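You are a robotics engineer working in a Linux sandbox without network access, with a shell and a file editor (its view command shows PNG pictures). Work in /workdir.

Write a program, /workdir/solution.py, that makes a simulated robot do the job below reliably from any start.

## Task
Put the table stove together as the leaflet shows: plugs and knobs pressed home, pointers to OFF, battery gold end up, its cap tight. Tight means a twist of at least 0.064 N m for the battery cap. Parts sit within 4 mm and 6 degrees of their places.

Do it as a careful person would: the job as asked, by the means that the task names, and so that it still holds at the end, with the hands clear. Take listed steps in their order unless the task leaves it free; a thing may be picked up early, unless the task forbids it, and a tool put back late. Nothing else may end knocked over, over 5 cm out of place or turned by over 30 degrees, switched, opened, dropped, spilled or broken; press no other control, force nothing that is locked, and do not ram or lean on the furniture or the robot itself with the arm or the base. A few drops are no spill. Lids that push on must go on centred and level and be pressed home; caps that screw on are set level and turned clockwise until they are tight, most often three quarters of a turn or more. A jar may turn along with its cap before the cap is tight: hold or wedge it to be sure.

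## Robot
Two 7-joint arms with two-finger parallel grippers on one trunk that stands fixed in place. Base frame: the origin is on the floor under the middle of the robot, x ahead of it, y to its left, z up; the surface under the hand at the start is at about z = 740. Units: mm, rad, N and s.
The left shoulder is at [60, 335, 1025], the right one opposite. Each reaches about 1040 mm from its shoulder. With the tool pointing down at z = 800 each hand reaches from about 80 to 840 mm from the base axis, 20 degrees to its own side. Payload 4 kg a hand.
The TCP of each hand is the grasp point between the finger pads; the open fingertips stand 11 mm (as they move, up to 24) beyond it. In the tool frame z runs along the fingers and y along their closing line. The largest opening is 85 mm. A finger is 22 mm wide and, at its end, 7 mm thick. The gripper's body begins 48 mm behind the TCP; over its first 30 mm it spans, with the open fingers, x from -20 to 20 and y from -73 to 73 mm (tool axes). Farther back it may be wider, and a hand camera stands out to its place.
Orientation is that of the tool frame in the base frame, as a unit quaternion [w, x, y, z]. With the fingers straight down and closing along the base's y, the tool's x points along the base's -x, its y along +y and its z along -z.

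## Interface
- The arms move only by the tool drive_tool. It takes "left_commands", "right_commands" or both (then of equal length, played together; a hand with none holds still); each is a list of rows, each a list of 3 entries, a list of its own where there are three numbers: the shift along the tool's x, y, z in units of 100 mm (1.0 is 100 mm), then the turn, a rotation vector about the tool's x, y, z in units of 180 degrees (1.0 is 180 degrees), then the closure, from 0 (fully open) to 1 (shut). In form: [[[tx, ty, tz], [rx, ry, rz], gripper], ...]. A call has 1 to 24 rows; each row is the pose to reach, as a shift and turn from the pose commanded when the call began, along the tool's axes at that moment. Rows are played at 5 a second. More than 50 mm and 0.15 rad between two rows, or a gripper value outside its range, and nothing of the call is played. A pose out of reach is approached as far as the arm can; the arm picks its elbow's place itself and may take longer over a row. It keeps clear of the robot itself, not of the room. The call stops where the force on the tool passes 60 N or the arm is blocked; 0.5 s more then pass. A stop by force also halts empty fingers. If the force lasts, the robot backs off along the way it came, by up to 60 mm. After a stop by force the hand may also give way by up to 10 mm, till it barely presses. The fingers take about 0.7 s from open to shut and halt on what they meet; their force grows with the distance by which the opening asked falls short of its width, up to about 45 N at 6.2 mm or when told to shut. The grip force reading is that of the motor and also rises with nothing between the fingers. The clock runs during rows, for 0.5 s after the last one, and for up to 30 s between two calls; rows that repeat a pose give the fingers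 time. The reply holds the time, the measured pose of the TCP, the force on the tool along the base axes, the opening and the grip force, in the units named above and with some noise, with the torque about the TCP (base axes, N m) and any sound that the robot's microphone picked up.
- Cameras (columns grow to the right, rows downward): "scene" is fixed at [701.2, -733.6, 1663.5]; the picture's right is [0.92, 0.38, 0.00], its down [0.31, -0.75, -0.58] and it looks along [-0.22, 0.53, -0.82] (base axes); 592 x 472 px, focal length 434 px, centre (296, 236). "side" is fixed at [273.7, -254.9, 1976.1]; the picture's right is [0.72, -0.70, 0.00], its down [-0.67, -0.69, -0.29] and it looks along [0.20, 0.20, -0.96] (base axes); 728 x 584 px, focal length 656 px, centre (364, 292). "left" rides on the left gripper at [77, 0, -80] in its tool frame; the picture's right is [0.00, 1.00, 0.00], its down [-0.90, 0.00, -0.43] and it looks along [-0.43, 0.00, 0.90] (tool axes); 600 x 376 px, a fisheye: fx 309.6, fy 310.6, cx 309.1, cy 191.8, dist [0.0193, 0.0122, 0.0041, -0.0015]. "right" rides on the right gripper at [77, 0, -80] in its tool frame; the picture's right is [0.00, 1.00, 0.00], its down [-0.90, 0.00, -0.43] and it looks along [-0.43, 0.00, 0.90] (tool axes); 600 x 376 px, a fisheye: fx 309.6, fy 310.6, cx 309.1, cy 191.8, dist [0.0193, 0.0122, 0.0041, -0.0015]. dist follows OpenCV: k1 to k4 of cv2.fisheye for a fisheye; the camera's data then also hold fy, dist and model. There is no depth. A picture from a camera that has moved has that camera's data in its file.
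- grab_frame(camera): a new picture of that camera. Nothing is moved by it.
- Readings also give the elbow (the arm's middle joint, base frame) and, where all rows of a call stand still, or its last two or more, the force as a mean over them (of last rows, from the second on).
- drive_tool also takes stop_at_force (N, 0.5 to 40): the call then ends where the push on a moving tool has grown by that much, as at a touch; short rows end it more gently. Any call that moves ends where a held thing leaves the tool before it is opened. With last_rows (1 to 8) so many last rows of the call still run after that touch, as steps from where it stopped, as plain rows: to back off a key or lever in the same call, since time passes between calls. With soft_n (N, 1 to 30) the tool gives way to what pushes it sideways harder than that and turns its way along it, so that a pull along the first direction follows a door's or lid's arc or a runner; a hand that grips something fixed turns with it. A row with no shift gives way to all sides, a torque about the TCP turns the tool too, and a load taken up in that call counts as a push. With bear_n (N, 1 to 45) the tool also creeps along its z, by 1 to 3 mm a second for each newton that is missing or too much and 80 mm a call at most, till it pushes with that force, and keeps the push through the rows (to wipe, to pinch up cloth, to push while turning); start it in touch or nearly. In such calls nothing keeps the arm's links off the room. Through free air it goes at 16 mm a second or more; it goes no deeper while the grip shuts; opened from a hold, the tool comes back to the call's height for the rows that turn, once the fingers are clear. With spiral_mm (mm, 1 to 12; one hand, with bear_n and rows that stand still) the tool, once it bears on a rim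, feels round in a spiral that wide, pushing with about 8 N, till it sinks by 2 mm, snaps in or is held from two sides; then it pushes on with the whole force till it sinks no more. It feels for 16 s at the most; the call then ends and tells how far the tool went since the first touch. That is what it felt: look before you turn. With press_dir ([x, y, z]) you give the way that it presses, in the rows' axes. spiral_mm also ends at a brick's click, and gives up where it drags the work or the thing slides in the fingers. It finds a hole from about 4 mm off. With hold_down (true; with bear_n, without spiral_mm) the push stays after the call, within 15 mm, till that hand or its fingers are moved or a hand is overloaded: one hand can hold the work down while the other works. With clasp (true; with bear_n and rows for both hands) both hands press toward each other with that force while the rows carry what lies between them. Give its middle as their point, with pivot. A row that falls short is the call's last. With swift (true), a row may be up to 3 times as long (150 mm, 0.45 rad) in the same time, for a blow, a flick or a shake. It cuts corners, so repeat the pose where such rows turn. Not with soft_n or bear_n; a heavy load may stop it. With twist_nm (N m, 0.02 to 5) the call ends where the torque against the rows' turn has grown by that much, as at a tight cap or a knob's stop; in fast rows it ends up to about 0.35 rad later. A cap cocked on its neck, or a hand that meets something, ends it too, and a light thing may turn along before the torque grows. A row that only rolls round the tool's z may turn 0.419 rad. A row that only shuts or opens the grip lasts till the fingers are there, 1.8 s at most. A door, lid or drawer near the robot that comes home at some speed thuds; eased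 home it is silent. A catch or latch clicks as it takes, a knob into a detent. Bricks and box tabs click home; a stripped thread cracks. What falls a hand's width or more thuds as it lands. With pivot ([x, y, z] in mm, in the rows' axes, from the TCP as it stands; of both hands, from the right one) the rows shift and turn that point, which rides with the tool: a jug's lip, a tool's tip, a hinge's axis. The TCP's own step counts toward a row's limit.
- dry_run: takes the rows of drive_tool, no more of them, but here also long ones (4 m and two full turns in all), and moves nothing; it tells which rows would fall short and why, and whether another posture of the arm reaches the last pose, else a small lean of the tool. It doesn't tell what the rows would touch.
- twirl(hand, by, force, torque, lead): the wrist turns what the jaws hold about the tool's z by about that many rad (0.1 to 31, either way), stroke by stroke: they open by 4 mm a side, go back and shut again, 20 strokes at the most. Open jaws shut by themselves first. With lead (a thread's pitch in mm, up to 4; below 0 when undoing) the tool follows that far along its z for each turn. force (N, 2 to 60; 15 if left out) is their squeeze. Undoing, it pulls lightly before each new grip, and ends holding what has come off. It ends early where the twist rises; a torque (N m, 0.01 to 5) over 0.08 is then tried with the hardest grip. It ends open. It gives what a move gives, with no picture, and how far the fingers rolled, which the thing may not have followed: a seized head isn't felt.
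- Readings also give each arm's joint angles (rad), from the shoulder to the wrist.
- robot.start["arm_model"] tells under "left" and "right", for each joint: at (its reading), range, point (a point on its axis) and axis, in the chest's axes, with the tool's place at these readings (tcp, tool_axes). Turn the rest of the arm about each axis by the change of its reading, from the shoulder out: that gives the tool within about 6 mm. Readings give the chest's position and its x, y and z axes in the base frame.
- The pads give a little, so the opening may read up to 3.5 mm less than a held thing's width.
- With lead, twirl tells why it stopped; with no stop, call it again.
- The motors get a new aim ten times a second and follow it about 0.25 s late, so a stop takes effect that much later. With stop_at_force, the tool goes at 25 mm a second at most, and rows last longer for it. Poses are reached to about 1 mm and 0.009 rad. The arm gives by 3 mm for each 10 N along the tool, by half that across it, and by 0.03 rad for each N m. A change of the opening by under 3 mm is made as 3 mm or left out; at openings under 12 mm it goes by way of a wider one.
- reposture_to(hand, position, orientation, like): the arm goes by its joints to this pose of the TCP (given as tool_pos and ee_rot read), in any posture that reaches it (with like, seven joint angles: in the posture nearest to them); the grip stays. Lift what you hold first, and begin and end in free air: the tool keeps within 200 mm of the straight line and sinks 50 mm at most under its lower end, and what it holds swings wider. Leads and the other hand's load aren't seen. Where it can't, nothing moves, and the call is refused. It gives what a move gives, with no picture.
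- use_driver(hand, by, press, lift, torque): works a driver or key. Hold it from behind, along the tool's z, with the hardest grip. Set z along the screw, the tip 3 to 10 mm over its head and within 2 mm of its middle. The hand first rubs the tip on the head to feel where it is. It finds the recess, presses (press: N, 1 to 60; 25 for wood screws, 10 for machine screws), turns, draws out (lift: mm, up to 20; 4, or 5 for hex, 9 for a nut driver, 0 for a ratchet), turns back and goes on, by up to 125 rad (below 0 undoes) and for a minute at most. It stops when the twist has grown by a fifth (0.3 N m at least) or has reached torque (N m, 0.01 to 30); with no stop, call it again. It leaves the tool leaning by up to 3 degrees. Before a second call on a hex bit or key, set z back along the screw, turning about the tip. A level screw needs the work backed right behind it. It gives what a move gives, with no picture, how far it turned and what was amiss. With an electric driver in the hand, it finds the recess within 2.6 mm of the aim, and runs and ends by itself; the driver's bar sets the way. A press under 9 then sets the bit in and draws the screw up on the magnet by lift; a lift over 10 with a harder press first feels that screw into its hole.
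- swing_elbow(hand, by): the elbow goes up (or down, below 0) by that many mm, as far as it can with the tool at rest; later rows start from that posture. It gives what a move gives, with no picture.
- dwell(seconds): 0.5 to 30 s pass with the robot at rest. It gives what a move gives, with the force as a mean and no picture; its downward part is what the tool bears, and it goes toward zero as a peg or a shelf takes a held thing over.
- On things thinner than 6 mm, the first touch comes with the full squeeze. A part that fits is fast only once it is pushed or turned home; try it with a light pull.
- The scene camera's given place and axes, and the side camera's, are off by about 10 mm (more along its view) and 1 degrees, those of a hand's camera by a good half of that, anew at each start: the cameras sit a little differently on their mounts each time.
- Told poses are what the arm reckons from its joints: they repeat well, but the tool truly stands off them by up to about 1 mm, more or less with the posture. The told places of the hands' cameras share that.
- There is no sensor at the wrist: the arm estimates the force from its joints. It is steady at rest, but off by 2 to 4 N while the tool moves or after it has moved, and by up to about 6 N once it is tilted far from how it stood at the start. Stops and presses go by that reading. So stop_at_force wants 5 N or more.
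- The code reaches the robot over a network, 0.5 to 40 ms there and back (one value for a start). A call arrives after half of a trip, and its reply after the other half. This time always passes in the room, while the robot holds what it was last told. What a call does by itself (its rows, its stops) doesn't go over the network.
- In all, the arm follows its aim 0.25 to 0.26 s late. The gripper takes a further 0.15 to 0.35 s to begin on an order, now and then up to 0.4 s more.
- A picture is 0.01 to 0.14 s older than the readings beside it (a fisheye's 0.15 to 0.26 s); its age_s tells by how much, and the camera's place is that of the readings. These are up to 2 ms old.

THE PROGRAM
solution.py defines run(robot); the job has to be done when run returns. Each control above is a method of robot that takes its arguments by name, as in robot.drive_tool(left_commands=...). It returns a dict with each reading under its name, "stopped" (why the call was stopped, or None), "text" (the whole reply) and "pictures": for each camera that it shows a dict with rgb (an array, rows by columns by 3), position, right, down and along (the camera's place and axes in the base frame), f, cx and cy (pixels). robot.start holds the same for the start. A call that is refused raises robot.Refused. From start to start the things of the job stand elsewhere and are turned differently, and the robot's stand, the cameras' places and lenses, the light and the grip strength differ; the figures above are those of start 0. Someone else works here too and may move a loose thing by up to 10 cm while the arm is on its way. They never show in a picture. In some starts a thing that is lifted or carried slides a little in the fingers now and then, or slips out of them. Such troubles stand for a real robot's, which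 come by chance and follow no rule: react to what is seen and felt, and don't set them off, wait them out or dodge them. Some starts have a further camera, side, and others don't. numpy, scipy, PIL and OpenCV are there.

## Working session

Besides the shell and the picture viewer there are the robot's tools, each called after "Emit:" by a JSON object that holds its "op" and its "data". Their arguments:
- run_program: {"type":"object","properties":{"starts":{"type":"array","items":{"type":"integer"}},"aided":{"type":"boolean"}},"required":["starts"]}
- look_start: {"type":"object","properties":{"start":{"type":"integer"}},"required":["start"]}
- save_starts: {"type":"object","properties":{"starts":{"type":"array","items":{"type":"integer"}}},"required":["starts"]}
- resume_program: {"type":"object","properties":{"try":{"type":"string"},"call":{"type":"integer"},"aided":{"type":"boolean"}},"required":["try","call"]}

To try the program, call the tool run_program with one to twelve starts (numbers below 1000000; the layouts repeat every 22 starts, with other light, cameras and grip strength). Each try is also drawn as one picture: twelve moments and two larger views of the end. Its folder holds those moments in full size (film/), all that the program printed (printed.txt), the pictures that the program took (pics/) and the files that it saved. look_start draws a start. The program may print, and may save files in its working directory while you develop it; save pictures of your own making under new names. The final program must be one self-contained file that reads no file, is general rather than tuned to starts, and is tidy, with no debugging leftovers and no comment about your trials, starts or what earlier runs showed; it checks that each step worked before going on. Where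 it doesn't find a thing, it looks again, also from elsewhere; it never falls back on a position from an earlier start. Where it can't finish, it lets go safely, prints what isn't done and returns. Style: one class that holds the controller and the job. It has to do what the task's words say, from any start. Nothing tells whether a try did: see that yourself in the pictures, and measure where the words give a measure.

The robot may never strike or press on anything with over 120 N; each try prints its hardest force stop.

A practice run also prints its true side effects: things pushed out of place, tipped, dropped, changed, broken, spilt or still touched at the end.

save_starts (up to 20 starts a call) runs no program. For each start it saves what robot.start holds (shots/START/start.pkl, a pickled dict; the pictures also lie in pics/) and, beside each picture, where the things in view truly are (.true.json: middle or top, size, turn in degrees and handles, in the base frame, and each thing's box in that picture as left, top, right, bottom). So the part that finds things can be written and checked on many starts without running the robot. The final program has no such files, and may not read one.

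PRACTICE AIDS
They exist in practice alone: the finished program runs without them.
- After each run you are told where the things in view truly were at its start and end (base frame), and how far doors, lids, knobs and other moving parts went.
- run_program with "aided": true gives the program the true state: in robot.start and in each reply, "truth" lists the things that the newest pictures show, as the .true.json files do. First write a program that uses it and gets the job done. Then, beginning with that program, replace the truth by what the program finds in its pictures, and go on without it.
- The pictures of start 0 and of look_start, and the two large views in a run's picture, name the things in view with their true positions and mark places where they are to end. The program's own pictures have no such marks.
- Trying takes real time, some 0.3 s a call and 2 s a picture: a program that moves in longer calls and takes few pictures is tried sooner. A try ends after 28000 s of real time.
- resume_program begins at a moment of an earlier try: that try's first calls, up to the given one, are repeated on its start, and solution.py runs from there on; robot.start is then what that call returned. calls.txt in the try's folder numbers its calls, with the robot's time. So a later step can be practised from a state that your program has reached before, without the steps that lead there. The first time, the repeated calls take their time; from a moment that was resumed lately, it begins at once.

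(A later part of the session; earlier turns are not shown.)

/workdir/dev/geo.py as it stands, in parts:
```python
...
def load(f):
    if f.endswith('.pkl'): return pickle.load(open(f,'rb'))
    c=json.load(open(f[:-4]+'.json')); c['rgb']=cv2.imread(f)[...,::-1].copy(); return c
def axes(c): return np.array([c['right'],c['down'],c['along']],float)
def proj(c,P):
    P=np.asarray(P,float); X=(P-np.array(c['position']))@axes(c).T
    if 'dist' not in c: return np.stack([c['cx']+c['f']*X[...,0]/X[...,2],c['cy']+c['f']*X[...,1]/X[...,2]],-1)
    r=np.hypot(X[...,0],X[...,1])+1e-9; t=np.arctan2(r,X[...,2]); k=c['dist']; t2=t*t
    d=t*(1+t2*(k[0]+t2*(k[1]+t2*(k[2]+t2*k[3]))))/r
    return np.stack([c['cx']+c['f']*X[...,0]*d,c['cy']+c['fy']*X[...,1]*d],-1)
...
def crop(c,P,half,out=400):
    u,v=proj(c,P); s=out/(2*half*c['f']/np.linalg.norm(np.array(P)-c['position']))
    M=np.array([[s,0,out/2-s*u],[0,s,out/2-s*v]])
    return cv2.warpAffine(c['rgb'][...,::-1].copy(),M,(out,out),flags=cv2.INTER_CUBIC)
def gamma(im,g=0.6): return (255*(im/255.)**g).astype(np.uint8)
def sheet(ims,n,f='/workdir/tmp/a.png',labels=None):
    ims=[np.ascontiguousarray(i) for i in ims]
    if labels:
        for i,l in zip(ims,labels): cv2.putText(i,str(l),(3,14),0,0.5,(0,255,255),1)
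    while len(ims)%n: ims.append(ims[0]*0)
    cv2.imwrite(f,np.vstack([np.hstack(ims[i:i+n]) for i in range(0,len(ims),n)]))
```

View /workdir/tmp/a.png

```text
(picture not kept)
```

View /workdir/tmp/b.png

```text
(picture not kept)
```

```bash
cd /workdir; python3 - <<'E'
import json,glob
print(set((t['name'],t['tilt']) for f in glob.glob('shots/*/pics/*.true.json') for t in json.load(open(f))['things']))
E
cat > dev/base.py <<'E'
import json, pickle, time
import numpy as np, cv2
from scipy.spatial.transform import Rotation as Rot
SH={'left':np.array([60,330,1025.]),'right':np.array([60,-330,1025.])}
def aim(az,pitch=0.0,roll=0.0):
    """az: side the camera is on. pitch>0 leans the fingers toward the camera's side"""
    c,s=np.cos(az),np.sin(az)
    return np.array([[c,s,0],[s,-c,0],[0,0,-1.]])@Rot.from_rotvec([roll,pitch,0]).as_matrix()
CAM=np.array([77,0,-80.]); LOOK=np.array([-0.431,0,0.9023])
class B:
    def __init__(s,robot):
        s.r=robot; s.last=robot.start; s.grip={}; s.ang={}; s.log=open('log.txt','w')
        for h in SH:
            w=s.last[h+'_gripper_width']
            s.grip[h]=1.0 if s.last[h+'_grasp_force']>10 else float(np.clip(1-w/85,0,1))
            p,R=s.meas(h); d=p-SH[h]
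            g=np.arctan2(d[1],d[0])+s.last[h+'_joint angles'][6]*(-1 if h=='left' else 1)
            a=np.arctan2(R[1,0],R[0,0]); s.ang[h]=np.array([a+2*np.pi*np.round((g-a)/2/np.pi),0,0])
    def meas(s,h):
        q=s.last[h+'_ee_rot']
        return np.array(s.last[h+'_tool_pos'],float),Rot.from_quat([q[1],q[2],q[3],q[0]]).as_matrix()
    def say(s,*a): print(*a,file=s.log,flush=True)
    def st(s,h,tag=''):
        l=s.last
        e=Rot.from_matrix(s.meas(h)[1]@aim(*s.ang[h]).T).as_rotvec().round(3)
        s.say(tag,'t=%.1f'%l['time_s'],l[h+'_tool_pos'],e,'F',l[h+'_force'],'T',l[h+'_wrist_torque'],'w',l[h+'_gripper_width'],l[h+'_grasp_force'],l['stopped'] or '',s.extra())
    def extra(s):
        return ' | '.join(x for x in s.last['text'].split('\n') if not x.startswith(('time_s','left_','right_','chest','truth')))
    def rows(s,h,poses,**kw):
        p0,R0=s.meas(h)
        rows=[[(R0.T@(p-p0)/100).tolist(),(Rot.from_matrix(R0.T@R).as_rotvec()/np.pi).tolist(),float(g)] for p,R,g in poses]
        s.last=s.r.drive_tool(**{h+'_commands':rows},**kw)
        s.grip[h]=poses[-1][2]
        return s.last
    def still(s,h,n=1,w=None,**kw):
        if w is not None: s.grip[h]=float(np.clip(1-w/85,0,1))
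        s.last=s.r.drive_tool(**{h+'_commands':[[[0,0,0],[0,0,0],s.grip[h]]]*n},**kw)
    def move(s,h,p=None,ang=None,w=None,step=40,rstep=0.13,hold=0,**kw):
        p0,R0=s.meas(h); a0=s.ang[h]
        p=p0 if p is None else np.array(p,float)
        a=a0 if ang is None else np.array((list(np.atleast_1d(ang))+[0,0])[:3],float)
        g=s.grip[h] if w is None else float(np.clip(1-w/85,0,1))
        n=int(max(1,np.ceil(np.linalg.norm(p-p0)/step),np.ceil(np.linalg.norm(a-a0)/rstep)))
        P=[(p0+(p-p0)*k/n,aim(*(a0+(a-a0)*k/n)),g) for k in range(1,n+1)]
        P+=[P[-1]]*hold
        for i in range(0,len(P),24):
            s.rows(h,P[i:i+24],**kw)
            if s.last['stopped']: break
        s.ang[h]=a
        return s.last
    def via(s,h,p,ang=None,z=920,**kw):
        p0=s.meas(h)[0]
        if p0[2]<z-5: s.move(h,[p0[0],p0[1],z])
        s.move(h,[p[0],p[1],max(z,p[2])],ang,**kw)
        if p[2]<z: s.move(h,p)
    def look(s,h,target,dist,ang,name=None):
        R=aim(*ang); s.move(h,np.array(target)-R@(CAM+LOOK*dist),ang,hold=1)
        return s.pic(h,name)
    def pic(s,h,name=None):
        r=s.r.grab_frame(camera=h); c=r['pictures'][h]
        if name:
            d=dict(c); d['truth']=r.get('truth'); d['read']={k:v for k,v in s.last.items() if k not in('pictures','text','truth')}; d['keys']=list(r)
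            pickle.dump(d,open(name+'.pkl','wb'))
        return c
E
cat > dev/e3.py <<'E'
def run(robot):
    b=B(robot)
    b.move('right',[350,-520,1080],1.0); b.st('right'); b.say(b.last['right_joint angles'])
    for h,sg in (('left',1),('right',-1)):
        feats=[('jet',570,120*sg,810),('stem',442,45*sg,810)]+([('tube',445,-178,830)] if sg<0 else [])
        for n,x,y,z in feats:
            azs=[-2.6*sg,-1.2*sg,0.2*sg,1.5*sg]
            if n=='stem': azs=azs[::-1]
            for i,az in enumerate(azs):
                b.move(h,[x,y,z+55],az,hold=1); b.st(h,n); b.say(b.last[h+'_joint angles'])
                b.pic(h,f'{h}_{n}{i}')
            b.look(h,[x,y,z],150,(az,0.445),f'{h}_{n}4')
        b.look(h,[520,20*sg,800],300,(0.0 if sg>0 else 0.0,0.445),f'{h}_all0')
        b.look(h,[520,20*sg,800],330,(-2.6*sg,0.445),f'{h}_all1')
        b.move(h,[560,0,900],-1.57*sg)
        for w in (85,60,30,0):
            b.move(h,[560,0,900]); b.still(h,2,w); b.pic(h,f'{h}_w{w}')
            for k in range(3):
                b.move(h,[560,0,832]); b.st(h,'fine')
            b.move(h,[560,0,802],step=1.3,stop_at_force=6); b.st(h,f'touch {w}')
            b.still(h,2); b.st(h,'still')
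        b.move(h,[560,0,950],w=85)
        b.move(h,[350,520*sg,1080],-1.0*sg)
E
cat dev/base.py dev/e3.py > solution.py
```

```text
{('small burner cap', 0), ('burner throat', 0), ('simmer cap', 0), ('big burner cap', 0), ('small burner head', 0), ('ignition battery', 0), ('drip tray', 0), ('spark plug', 0), ('table stove', 0), ('chrome knob ring', 0), ('big burner head', 0), ('round pan rest', 0)}
```

Emit:
{"op": "run_program", "data": {"starts": [7], "aided": true}}

```text
start 7: the program ran to its end; ended at 170 s after 129 calls; force stops 0; side effects: none; picture: runs/005_start7/film.png
truly, at the start (base frame, mm): table stove middle [540.0, -12.0, 789.0], turned -90.0 degrees; burner throat middle [834.0, -21.0, 754.0], turned 24.0 degrees; drip tray middle [388.0, 436.0, 746.0], turned -178.0 degrees; big burner head middle [747.0, 128.0, 751.0], turned -89.0 degrees; big burner cap middle [740.0, 244.0, 746.0], turned -9.0 degrees; round pan rest middle [612.0, 424.0, 772.0], turned 14.0 degrees; chrome knob ring middle [357.0, 286.0, 743.0], turned -98.0 degrees; burner throat middle [737.0, -45.0, 754.0], turned 153.0 degrees; drip tray middle [386.0, -485.0, 746.0], turned -117.0 degrees; small burner head middle [728.0, -227.0, 751.0], turned -93.0 degrees; small burner cap middle [732.0, 33.0, 746.0], turned 79.0 degrees; round pan rest middle [777.0, -419.0, 772.0], turned -124.0 degrees; chrome knob ring middle [436.0, -321.0, 743.0], turned -117.0 degrees; simmer cap middle [804.0, -255.0, 749.0], turned 179.0 degrees; ignition battery middle [515.0, 288.0, 765.0], turned -148.0 degrees; spark plug middle [333.0, 65.0, 770.0], turned -66.0 degrees
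truly, at the end (base frame, mm): table stove middle [540.0, -12.0, 789.0], turned -90.0 degrees; burner throat middle [834.0, -21.0, 754.0], turned 24.0 degrees; drip tray middle [388.0, 436.0, 746.0], turned -178.0 degrees; big burner head middle [747.0, 128.0, 751.0], turned -89.0 degrees; big burner cap middle [740.0, 244.0, 746.0], turned -9.0 degrees; round pan rest middle [612.0, 424.0, 772.0], turned 14.0 degrees; chrome knob ring middle [357.0, 286.0, 743.0], turned -98.0 degrees; burner throat middle [737.0, -45.0, 754.0], turned 153.0 degrees; drip tray middle [386.0, -485.0, 746.0], turned -117.0 degrees; small burner head middle [728.0, -227.0, 751.0], turned -93.0 degrees; small burner cap middle [732.0, 33.0, 746.0], turned 79.0 degrees; round pan rest middle [777.0, -419.0, 772.0], turned -124.0 degrees; chrome knob ring middle [436.0, -321.0, 743.0], turned -117.0 degrees; simmer cap middle [804.0, -255.0, 749.0], turned 179.0 degrees; ignition battery middle [515.0, 288.0, 765.0], turned -148.0 degrees; spark plug middle [333.0, 65.0, 770.0], turned -66.0 degrees
```

```bash
cd /workdir; d=$(ls -d runs/*|tail -1); echo $d; head -42 $d/log.txt; grep -A1 touch $d/log.txt | tail -11
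```

```text
runs/005_start7
 t=4.0 [350.1, -519.6, 1079.9] [-0.001  0.002 -0.001] F [0.4, 0.9, 0.3] T [-0.2, 0.15, 0.0] w 85.2 0.0  right joints allow a turn about the tool's z of: [4.538, -2.618]
[-1.48, 0.209, -1.086, 1.632, 0.188, 1.414, 1.372]
jet t=6.1 [570.4, 119.4, 864.7] [-0.002  0.001 -0.003] F [0.1, 0.1, 0.3] T [-0.14, 0.11, 0.12] w 85.2 0.1  left joints allow a turn about the tool's z of: [1.571, -5.934]
[0.26, 0.754, -0.23, 1.37, 0.178, 1.038, 2.086]
jet t=9.1 [569.5, 120.6, 865.1] [ 0.007 -0.     0.005] F [0.2, 0.2, -0.5] T [0.17, 0.03, -0.05] w 85.2 0.1  left joints allow a turn about the tool's z of: [2.967, -4.538]
[0.469, 0.737, 0.14, 1.379, -0.103, 1.037, 0.885]
jet t=12.0 [570.2, 120.0, 865.2] [-0.002  0.004  0.   ] F [0.4, 0.3, -0.9] T [-0.01, 0.13, -0.02] w 85.2 0.1  left joints allow a turn about the tool's z of: [4.363, -3.142]
[0.667, 0.771, 0.51, 1.389, -0.4, 1.086, -0.291]
jet t=14.8 [569.6, 120.2, 865.1] [-0.002 -0.004 -0.003] F [1.8, 0.2, -0.4] T [-0.05, 0.23, -0.06] w 85.2 0.0  left joints allow a turn about the tool's z of: [5.585, -1.92]
[0.826, 0.845, 0.829, 1.408, -0.644, 1.166, -1.41]
stem t=17.9 [441.2, 45.2, 865.3] [ 0.     0.003 -0.001] F [0.1, 0.1, -1.0] T [0.06, 0.06, -0.02] w 85.2 0.1  left joints allow a turn about the tool's z of: [6.109, -1.92]
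[1.18, 0.719, 0.88, 1.695, -0.632, 1.037, -1.583]
stem t=20.7 [442.9, 45.3, 865.2] [ 0.002  0.    -0.002] F [0.3, 0.0, -0.4] T [-0.09, 0.14, 0.02] w 85.2 0.2  left joints allow a turn about the tool's z of: [4.887, -3.142]
[0.983, 0.63, 0.539, 1.682, -0.382, 0.937, -0.497]
stem t=23.7 [441.4, 44.9, 864.8] [-0.002 -0.006  0.005] F [1.1, 0.6, -0.4] T [-0.22, 0.23, 0.03] w 85.2 0.0  left joints allow a turn about the tool's z of: [3.491, -4.538]
[0.747, 0.586, 0.162, 1.684, -0.115, 0.874, 0.658]
stem t=26.6 [442.2, 45.3, 865.1] [-0.001  0.004 -0.003] F [0.3, 0.6, 0.1] T [-0.11, 0.08, -0.06] w 85.2 0.1  left joints allow a turn about the tool's z of: [2.094, -5.934]
[0.496, 0.606, -0.213, 1.662, 0.152, 0.894, 1.836]
fine t=42.8 [560.3, -0.0, 832.4] [-0.     0.003  0.001] F [0.1, -0.7, 0.0] T [0.04, 0.08, -0.04] w 85.2 0.1  left joints allow a turn about the tool's z of: [2.618, -4.712]
fine t=43.5 [559.8, 0.1, 831.9] [ 0.    -0.006  0.002] F [0.3, 0.2, -0.9] T [-0.07, 0.06, 0.08] w 85.2 0.2  left joints allow a turn about the tool's z of: [2.618, -4.712]
fine t=44.2 [560.0, 0.4, 831.7] [ 0.    -0.006  0.002] F [0.5, 0.2, -0.9] T [-0.11, 0.04, 0.06] w 85.2 0.1  left joints allow a turn about the tool's z of: [2.618, -4.712]
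touch 85 t=48.7 [560.4, 0.0, 812.9] [-0.001  0.001  0.002] F [0.5, 0.2, -0.3] T [0.04, 0.16, 0.02] w 85.2 0.1 stopped in row 20 (left hand): the force on the tool changed by as much as was asked; the commanded pose now lies on the row's line, as far along as the tool got left joints allow a turn about the tool's z of: [2.618, -4.712] | stopped in row 20 (left hand): the force on the tool changed by as much as was asked; the commanded pose now lies on the row's line, as far along as the tool got
still t=49.6 [560.4, 0.0, 812.9] [-0.001  0.001  0.002] F [0.7, 0.1, -0.6] T [0.03, 0.17, 0.01] w 85.2 0.0  left joints allow a turn about the tool's z of: [2.618, -4.712]
fine t=53.0 [560.4, -0.1, 832.5] [0.003 0.006 0.002] F [0.4, 0.4, -0.7] T [-0.14, 0.06, -0.1] w 60.4 0.0  left joints allow a turn about the tool's z of: [2.618, -4.712]
fine t=53.8 [559.9, -0.3, 831.3] [-0.003 -0.     0.002] F [0.5, -0.5, -0.7] T [0.07, 0.03, 0.03] w 60.4 0.1  left joints allow a turn about the tool's z of: [2.618, -4.712]
fine t=54.5 [559.9, -0.3, 832.5] [ 0.006 -0.006 -0.006] F [0.4, -0.8, -0.7] T [0.14, -0.07, 0.07] w 60.4 0.1  left joints allow a turn about the tool's z of: [2.618, -4.712]
touch 60 t=57.7 [559.6, 0.9, 820.9] [-0.003 -0.     0.006] F [0.1, 0.3, 0.4] T [-0.01, -0.07, 0.08] w 60.4 0.4 stopped in row 13 (left hand): the force on the tool changed by as much as was asked; the commanded pose now lies on the row's line, as far along as the tool got left joints allow a turn about the tool's z of: [2.618, -4.712] | stopped in row 13 (left hand): the force on the tool changed by as much as was asked; the commanded pose now lies on the row's line, as far along as the tool got
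still t=58.7 [559.7, 0.7, 820.9] [-0.003 -0.     0.006] F [0.2, -0.1, 0.0] T [-0.01, -0.04, 0.09] w 60.4 0.0  left joints allow a turn about the tool's z of: [2.618, -4.712]
fine t=62.0 [560.6, -0.3, 832.4] [-0.001  0.001 -0.001] F [0.8, 0.2, 0.9] T [-0.13, 0.11, 0.03] w 30.4 0.1  left joints allow a turn about the tool's z of: [2.618, -4.712]
fine t=62.8 [559.7, 1.0, 830.4] [-0.001  0.001 -0.001] F [0.5, 0.0, -0.1] T [0.1, 0.02, 0.1] w 30.4 0.0  left joints allow a turn about the tool's z of: [2.618, -4.712]
fine t=63.5 [560.3, -0.8, 832.7] [ 0.006 -0.006 -0.001] F [1.1, 0.7, 0.1] T [-0.06, 0.04, -0.1] w 30.4 0.2  left joints allow a turn about the tool's z of: [2.618, -4.712]
touch 30 t=66.1 [560.6, -0.1, 825.5] [-0.001  0.001 -0.001] F [-0.4, 0.0, 0.4] T [0.01, -0.17, 0.0] w 30.4 0.0 stopped in row 10 (left hand): the force on the tool changed by as much as was asked; the commanded pose now lies on the row's line, as far along as the tool got left joints allow a turn about the tool's z of: [2.618, -4.712] | stopped in row 10 (left hand): the force on the tool changed by as much as was asked; the commanded pose now lies on the row's line, as far along as the tool got
still t=67.0 [559.7, -1.5, 825.6] [-0.001  0.001 -0.001] F [0.1, 0.1, -0.4] T [0.06, -0.07, 0.01] w 30.4 0.0  left joints allow a turn about the tool's z of: [2.618, -4.712]
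fine t=70.6 [560.7, 0.1, 831.4] [-0.001  0.001 -0.001] F [1.0, -0.2, 0.0] T [0.1, 0.29, 0.17] w 0.0 29.3  left joints allow a turn about the tool's z of: [2.618, -4.712]
fine t=71.3 [559.5, -1.0, 832.4] [-0.003 -0.    -0.001] F [0.7, 0.1, 0.1] T [0.05, 0.05, 0.07] w 0.0 29.5  left joints allow a turn about the tool's z of: [2.618, -4.712]
fine t=72.2 [559.4, 0.9, 831.5] [ 0.006 -0.003  0.006] F [0.4, -0.4, 0.7] T [0.1, 0.19, 0.02] w 0.0 29.4  left joints allow a turn about the tool's z of: [2.618, -4.712]
touch 0 t=74.6 [560.2, 0.6, 825.7] [-0.001  0.004 -0.002] F [0.2, -0.1, 0.6] T [-0.07, 0.2, -0.01] w 0.0 29.5 stopped in row 9 (left hand): the force on the tool changed by as much as was asked; the commanded pose now lies on the row's line, as far along as the tool got left joints allow a turn about the tool's z of: [2.618, -4.712] | stopped in row 9 (left hand): the force on the tool changed by as much as was asked; the commanded pose now lies on the row's line, as far along as the tool got
still t=75.5 [560.2, 0.6, 825.7] [-0.001  0.004 -0.002] F [0.4, -0.2, 0.0] T [-0.09, 0.22, 0.01] w 0.0 29.5  left joints allow a turn about the tool's z of: [2.618, -4.712]
jet t=84.4 [569.4, -120.0, 864.8] [-0.     0.006  0.003] F [-0.8, -0.3, 1.1] T [0.0, -0.2, 0.03] w 85.2 0.0  right joints allow a turn about the tool's z of: [5.934, -1.571]
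[-0.098, 0.984, -1.035, 1.349, 0.843, 1.276, 1.63]
jet t=87.4 [569.3, -119.7, 865.4] [-0.004 -0.005 -0.002] F [-0.3, 0.4, -0.4] T [-0.1, -0.11, 0.05] w 85.2 0.0  right joints allow a turn about the tool's z of: [4.538, -2.967]
[0.023, 0.855, -0.717, 1.365, 0.585, 1.134, 0.386]
touch 85 t=137.3 [559.8, 0.6, 813.0] [0.006 0.003 0.002] F [-0.2, 1.0, 1.4] T [-0.33, 0.04, 0.08] w 85.2 0.3 stopped in row 20 (right hand): the force on the tool changed by as much as was asked; the commanded pose now lies on the row's line, as far along as the tool got right joints allow a turn about the tool's z of: [4.538, -2.618] | stopped in row 20 (right hand): the force on the tool changed by as much as was asked; the commanded pose now lies on the row's line, as far along as the tool got
still t=138.2 [560.0, 0.6, 813.0] [0.006 0.003 0.002] F [0.1, 0.9, 1.3] T [-0.32, 0.05, 0.08] w 85.2 0.3  right joints allow a turn about the tool's z of: [4.538, -2.618]
--
touch 60 t=146.3 [560.1, -0.1, 820.9] [0.001 0.001 0.004] F [0.6, -1.4, 1.2] T [0.05, 0.06, 0.07] w 60.4 0.0 stopped in row 13 (right hand): the force on the tool changed by as much as was asked; the commanded pose now lies on the row's line, as far along as the tool got right joints allow a turn about the tool's z of: [4.538, -2.618] | stopped in row 13 (right hand): the force on the tool changed by as much as was asked; the commanded pose now lies on the row's line, as far along as the tool got
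still t=147.3 [560.1, -0.1, 820.9] [0.001 0.001 0.004] F [0.8, -1.6, 1.1] T [0.06, 0.07, 0.08] w 60.4 0.6  right joints allow a turn about the tool's z of: [4.538, -2.618]
--
touch 30 t=154.4 [560.0, 0.5, 825.5] [-0.001 -0.001  0.004] F [0.3, 0.0, 3.2] T [-0.2, 0.09, 0.05] w 30.4 0.1 stopped in row 9 (right hand): the force on the tool changed by as much as was asked; the commanded pose now lies on the row's line, as far along as the tool got right joints allow a turn about the tool's z of: [4.538, -2.618] | stopped in row 9 (right hand): the force on the tool changed by as much as was asked; the commanded pose now lies on the row's line, as far along as the tool got
still t=155.4 [560.1, 0.6, 825.5] [-0.001 -0.001  0.004] F [0.5, 0.3, 2.5] T [-0.21, 0.07, 0.06] w 30.4 0.1  right joints allow a turn about the tool's z of: [4.538, -2.618]
--
touch 0 t=162.7 [559.9, -0.2, 825.8] [-0.003  0.     0.004] F [-0.5, -0.3, 1.9] T [-0.15, -0.1, 0.07] w 0.0 29.8 stopped in row 10 (right hand): the force on the tool changed by as much as was asked; the commanded pose now lies on the row's line, as far along as the tool got right joints allow a turn about the tool's z of: [4.538, -2.618] | stopped in row 10 (right hand): the force on the tool changed by as much as was asked; the commanded pose now lies on the row's line, as far along as the tool got
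still t=163.7 [560.0, 0.1, 825.8] [-0.003  0.     0.004] F [-0.4, 0.0, 1.6] T [-0.17, -0.09, 0.09] w 0.0 29.8  right joints allow a turn about the tool's z of: [4.538, -2.618]
```

```bash
cd /workdir
cat > dev/fit.py <<'E'
from geo import *
from scipy.optimize import least_squares
from scipy.spatial.transform import Rotation as Rot
def remount(c,m):
    A=axes(c); d=dict(c); d['position']=np.array(c['position'])+m[:3]@A
    A=Rot.from_rotvec(m[3:]).as_matrix()@A
    d['right'],d['down'],d['along']=A; return d
def prep(c):
    if 'im' not in c: c['im']=cv2.GaussianBlur(c['rgb'].astype(np.float32),(0,0),0.6)
    return c['im']
def samp(im,uv):
    return cv2.remap(im,uv[...,0].astype(np.float32),uv[...,1].astype(np.float32),cv2.INTER_CUBIC,borderMode=cv2.BORDER_REPLICATE)
def search(c,P,T,w):
    uv=proj(c,P); t=proj(c,P+0.1*T)-uv; t/=np.linalg.norm(t,axis=1,keepdims=True)+1e-9; n=t[:,::-1]*[1,-1]
    s=np.arange(-w-1,w+1.01,0.5); v=samp(prep(c),uv[:,None]+n[:,None]*s[None,:,None])
    g=np.linalg.norm(v[:,2:]-v[:,:-2],axis=2); s=s[1:-1]
    peak=(g[:,1:-1]>=g[:,:-2])&(g[:,1:-1]>=g[:,2:])
    k=np.argmax(g[:,1:-1]*peak*np.exp(-0.5*(s[1:-1]/w)**2),1)+1; i=np.arange(len(k))
    a,b,d=g[i,k-1],g[i,k],g[i,k+1]
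    off=s[k]+0.5*np.clip(0.5*(a-d)/(a-2*b+d-1e-6),-1,1)
    H,W=c['rgb'].shape[:2]
    ok=(uv[:,0]>3)&(uv[:,0]<W-4)&(uv[:,1]>3)&(uv[:,1]<H-4)&peak[i,k-1]
    return uv+n*off[:,None],n,ok*np.clip((b-2)/10,0,1)
def arc(C,r,a):
    P=np.array(C)+np.stack([r*np.cos(a),r*np.sin(a),0*a],1); return P,np.stack([-np.sin(a),np.cos(a),0*a],1)
def seg(a,b,n):
    a=np.array(a,float);b=np.array(b,float); t=(np.arange(n)+.5)/n; return a+t[:,None]*(b-a),np.tile((b-a)/np.linalg.norm(b-a),(n,1))
def cat(L): return np.vstack([l[0] for l in L]),np.vstack([l[1] for l in L])
FULL=np.linspace(0,2*np.pi,40,endpoint=False); HALF=np.linspace(-1.4,1.4,20)
def toward(c,C): return np.arctan2(c['position'][1]-C[1],c['position'][0]-C[0])
def overlay(c,P,C,half,out=300,g=0.7):
    im=gamma(crop(c,C,half,out),g); u=proj(c,C); s=out/(2*half*c['f']/np.linalg.norm(np.array(C)-c['position']))
    for q in (proj(c,P)-u)*s+out/2:
        if abs(q).max()<2000: cv2.circle(im,(int(q[0]*16),int(q[1]*16)),12,(0,255,0),-1,cv2.LINE_AA,4)
    return im
E
cd dev; cat > ba0.py <<'E'
from fit import *
import glob
V=[(f.split('/')[-1][:-4],load(f)) for f in sorted(glob.glob('../runs/005_start7/*.pkl')) if '_w' not in f]
print(V[0][1]['keys'],V[0][1]['position'],V[0][1]['right'])
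G0=dict(X=540,Y=0.3,yaw=0,Z=801,jx=30,jy=120,jr=8.5,jh=11,sx=-98,sy=45,sr=10,sh=6,tx=-95,ty=-178,tr=10.5,th=37,hx=72,hy1=115,hy2=-115,hr=5)
K=list(G0)
def model(g,c,c0):
    L=[];R=Rot.from_euler('z',g['yaw']/100).as_matrix();O=np.array([g['X'],g['Y'],g['Z']])
    def cyl(x,y,r,h):
        C=O+R@[x,y,0]; a=toward(c0,np.round(C/20)*20)
        L.append(arc(C,r,a+HALF)); L.append(arc(C+[0,0,h],r,a+np.pi+HALF))
    for s in (1,-1):
        cyl(g['jx'],s*g['jy'],g['jr'],g['jh']); cyl(g['sx'],s*g['sy'],g['sr'],g['sh'])
    cyl(g['tx'],g['ty'],g['tr'],g['th'])
    for y in ('hy1','hy2'): L.append(arc(O+R@[g['hx'],g[y],0],g['hr'],FULL[::2]))
    return cat(L)
x=np.r_[np.zeros(12),[G0[k] for k in K]]
def cam(x,n,c): return remount(c,(x[:6] if n[0]=='l' else x[6:12])*[1,1,1,.01,.01,.01])
for w in [12,12,8,8,5,5,3,3,2,2]:
    g=dict(zip(K,x[12:])); obs=[]
    for n,c in V:
        prep(c); P,T=model(g,c,c); q,nn,wt=search(cam(x,n,c),P,T,w)
        wt=wt*~((q[:,1]>235)&((q[:,0]<215)|(q[:,0]>400))); obs.append((q,nn,wt))
    def res(x):
        g=dict(zip(K,x[12:]))
        return np.concatenate([wt*((proj(cam(x,n,c),model(g,c,c)[0])-q)*nn).sum(1) for (n,c),(q,nn,wt) in zip(V,obs)])
    r=least_squares(res,x,loss='cauchy',f_scale=w/4,max_nfev=8); x=r.x
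    print(w,np.median(abs(r.fun[r.fun!=0])).round(2),end='; ')
print(x[:12].round(2),dict(zip(K,x[12:].round(2).tolist())))
np.save('m7.npy',x[:12].reshape(2,6)*[1,1,1,.01,.01,.01])
g=dict(zip(K,x[12:])); ims=[];L=[]
for n,c in V:
    if n[-1] in '024' and 'all' not in n:
        sg=1 if n[0]=='l' else -1
        C={'jet':[590,118*sg,805],'stem':[442,45*sg,806],'tube':[445,-178,820]}[n.split('_')[1][:-1]]
        ims.append(overlay(cam(x,n,c),model(g,c,c)[0],C,35 if 'jet' in n else 24,280)); L.append(n)
sheet(ims,5,labels=L)
E
time python3 ba0.py
```

```text
['stopped', 'text', 'taken', 'truth', 'pictures'] [ 520.    18.  1099.3] [ 0.0036 -1.     -0.0073]
12 1.33; 12 0.76; 8 0.67; 8 0.66; 5 0.6; 5 0.58; 3 0.54; 3 0.53; 2 0.47; 2 0.47; [ 0.48  0.63 -6.36  0.12  0.25 -0.96 -6.02  3.67 -6.56  0.41 -0.79  0.83] {'X': 2.86, 'Y': -0.02, 'yaw': 0.13, 'Z': 800.86, 'jx': 567.3, 'jy': 120.7, 'jr': 8.86, 'jh': 14.56, 'sx': 438.78, 'sy': 45.25, 'sr': 10.79, 'sh': 5.73, 'tx': 441.78, 'ty': -180.62, 'tr': 10.72, 'th': 35.93, 'hx': 611.54, 'hy1': 115.26, 'hy2': -115.76, 'hr': -0.0}
real	0m17.016s
user	0m23.252s
sys	0m0.220s
```

View /workdir/tmp/a.png

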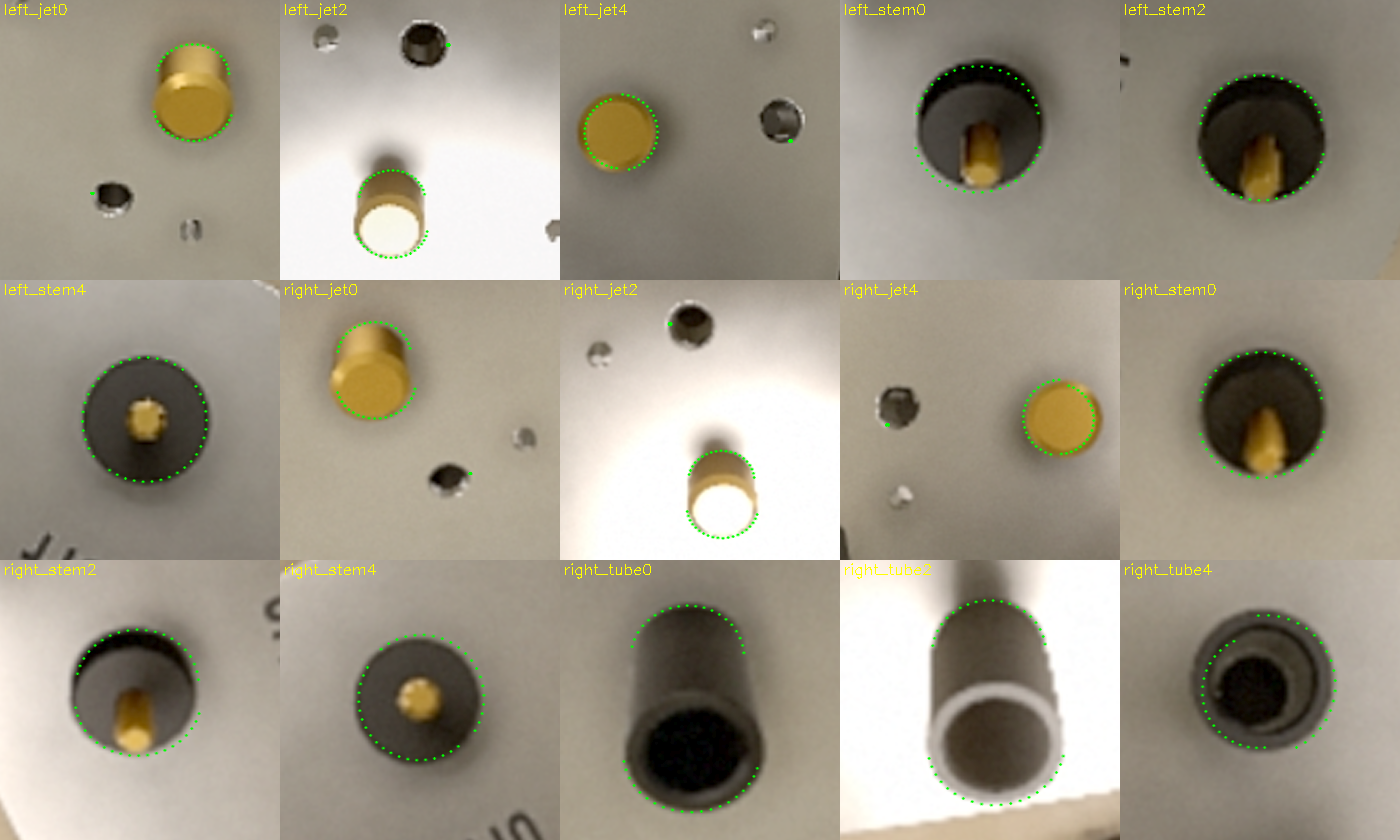

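```bash
cd /workdir/dev; python3 - <<'E'
s=open('fit.py').read()
s=s.replace("def search(c,P,T,w):","def search(c,P,T,w,pol=None):")
s=s.replace("    g=np.linalg.norm(v[:,2:]-v[:,:-2],axis=2); s=s[1:-1]\n","    g=np.linalg.norm(v[:,2:]-v[:,:-2],axis=2) if pol is None else (v[:,2:]-v[:,:-2])@np.array(pol); s=s[1:-1]\n")
open('fit.py','w').write(s)
E
cat > ba1.py <<'E'
from fit import *
import glob,sys
V=[(f.split('/')[-1][:-4],load(f)) for f in sorted(glob.glob('../runs/005_start7/*.pkl')) if '_w' not in f]
G0=dict(Z=801,jx=30,jx2=30,jy=120.7,jy2=-120.7,jr=8.9,jh=14,sx=-98,sx2=-98,sy=45,sy2=-45,sr=11,sh=6,tx=-95,ty=-180.5,tr=11,th=36,hx=71,hx2=71,hy1=113,hy2=-113,hr=5,e0=-130,e1=130,e2=-230,e3=230,f=0,cx=0,cy=0)
K=list(G0)
def model(g,c0):
    L=[];O=np.array([540,0,g['Z']])
    def cyl(x,y,r,h):
        C=O+[g[x],g[y],0]; C0=np.array([540+G0[x],G0[y],801]); a=toward(c0,C0)
        d=np.hypot(*(C0-c0['position'])[:2])
        if d>30: L.append(arc(C,r,a+HALF*.9)); L.append(arc(C+[0,0,h],r,a+np.pi+HALF))
        else: L.append(arc(C+[0,0,h],r,FULL))
    cyl('jx','jy',g['jr'],g['jh']);cyl('jx2','jy2',g['jr'],g['jh']); cyl('sx','sy',g['sr'],g['sh']);cyl('sx2','sy2',g['sr'],g['sh'])
    cyl('tx','ty',g['tr'],g['th']); cyl('hx','hy1',g['hr'],0);cyl('hx2','hy2',g['hr'],0)
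    return cat(L)
m=np.load('m7.npy')/[1,1,1,.01,.01,.01]
nv=len(V); ng=len(K)
x=np.r_[m.ravel(),[G0[k] for k in K],np.zeros(3*nv)]
def cam(x,i):
    n,c=V[i]; g=dict(zip(K,x[12:]))
    d=remount(c,(x[:6] if n[0]=='l' else x[6:12])*[1,1,1,.01,.01,.01]); d['position']=d['position']+x[12+ng+3*i:][:3]
    d['f']=c['f']+g['f'];d['fy']=c['fy']+g['f'];d['cx']=c['cx']+g['cx'];d['cy']=c['cy']+g['cy'];return d
for w in [5,3,2,2]:
    g=dict(zip(K,x[12:])); obs=[]
    for i,(n,c) in enumerate(V):
        prep(c); P,T=model(g,c); q,nn,wt=search(cam(x,i),P,T,w,[0,0,-1.5])
        wt=wt*~((q[:,1]>235)&((q[:,0]<215)|(q[:,0]>400))); obs.append((q,nn,wt))
    def res(x):
        g=dict(zip(K,x[12:]))
        return np.concatenate([wt*((proj(cam(x,i),model(g,V[i][1])[0])-q)*nn).sum(1) for i,(q,nn,wt) in enumerate(obs)]+[x[12+ng:]*0.3]*6+[np.array([g['f'],g['cx'],g['cy']])*float(sys.argv[1])])
    r=least_squares(res,x,loss='soft_l1',f_scale=w/4,max_nfev=5); x=r.x
    print(w,np.median(abs(r.fun[r.fun!=0])).round(2),(r.fun!=0).sum(),end='; ')
print(x[:12].round(2),dict(zip(K,x[12:].round(2).tolist())))
print([(V[i][0],x[12+ng+3*i:][:3].round(1).tolist()) for i in range(nv)])
np.save('m7b.npy',x[:12].reshape(2,6)*[1,1,1,.01,.01,.01])
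pickle.dump({V[i][0]:cam(x,i) for i in range(nv)},open('views7.pkl','wb'))
E
python3 ba1.py 0.01 | head -1; python3 ba1.py 100; python3 -c "
from geo import *
sheet([cv2.resize(gamma(load(f'../runs/005_start7/{h}_w{w}.pkl')['rgb'][180:376,130:490,::-1],.6),None,fx=1.5,fy=1.5,interpolation=cv2.INTER_CUBIC) for h in ('left','right') for w in (85,30,0)],3)"
```

```text
5 0.81 3541; 3 0.76 3373; 2 0.69 3150; 2 0.69 3150; [ 0.48  0.63 -6.36  0.12  0.25 -0.96 -6.02  3.67 -6.56  0.41 -0.79  0.83] {'Z': 801.0, 'jx': 30.0, 'jx2': 30.0, 'jy': 120.7, 'jy2': -120.7, 'jr': 8.9, 'jh': 14.0, 'sx': -98.0, 'sx2': -98.0, 'sy': 45.0, 'sy2': -45.0, 'sr': 11.0, 'sh': 6.0, 'tx': -95.0, 'ty': -180.5, 'tr': 11.0, 'th': 36.0, 'hx': 71.0, 'hx2': 71.0, 'hy1': 113.0, 'hy2': -113.0, 'hr': 5.0, 'e0': -130.0, 'e1': 130.0, 'e2': -230.0, 'e3': 230.0, 'f': 0.0, 'cx': 0.0, 'cy': 0.0}
5 0.81 3541; 3 0.76 3373; 2 0.69 3150; 2 0.69 3150; [ 0.48  0.63 -6.36  0.12  0.25 -0.96 -6.02  3.67 -6.56  0.41 -0.79  0.83] {'Z': 801.0, 'jx': 30.0, 'jx2': 30.0, 'jy': 120.7, 'jy2': -120.7, 'jr': 8.9, 'jh': 14.0, 'sx': -98.0, 'sx2': -98.0, 'sy': 45.0, 'sy2': -45.0, 'sr': 11.0, 'sh': 6.0, 'tx': -95.0, 'ty': -180.5, 'tr': 11.0, 'th': 36.0, 'hx': 71.0, 'hx2': 71.0, 'hy1': 113.0, 'hy2': -113.0, 'hr': 5.0, 'e0': -130.0, 'e1': 130.0, 'e2': -230.0, 'e3': 230.0, 'f': 0.0, 'cx': 0.0, 'cy': 0.0}
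[('left_all0', [0.0, 0.0, 0.0]), ('left_all1', [0.0, 0.0, 0.0]), ('left_jet0', [0.0, 0.0, 0.0]), ('left_jet1', [0.0, 0.0, 0.0]), ('left_jet2', [0.0, 0.0, 0.0]), ('left_jet3', [0.0, 0.0, 0.0]), ('left_jet4', [0.0, 0.0, 0.0]), ('left_stem0', [0.0, 0.0, 0.0]), ('left_stem1', [0.0, 0.0, 0.0]), ('left_stem2', [0.0, 0.0, 0.0]), ('left_stem3', [0.0, 0.0, 0.0]), ('left_stem4', [0.0, 0.0, 0.0]), ('right_all0', [0.0, 0.0, 0.0]), ('right_all1', [0.0, 0.0, 0.0]), ('right_jet0', [0.0, 0.0, 0.0]), ('right_jet1', [0.0, 0.0, 0.0]), ('right_jet2', [0.0, 0.0, 0.0]), ('right_jet3', [0.0, 0.0, 0.0]), ('right_jet4', [0.0, 0.0, 0.0]), ('right_stem0', [0.0, 0.0, 0.0]), ('right_stem1', [0.0, 0.0, 0.0]), ('right_stem2', [0.0, 0.0, 0.0]), ('right_stem3', [0.0, 0.0, 0.0]), ('right_stem4', [0.0, 0.0, 0.0]), ('right_tube0', [0.0, 0.0, 0.0]), ('right_tube1', [0.0, 0.0, 0.0]), ('right_tube2', [0.0, 0.0, 0.0]), ('right_tube3', [0.0, 0.0, 0.0]), ('right_tube4', [0.0, 0.0, 0.0])]
```

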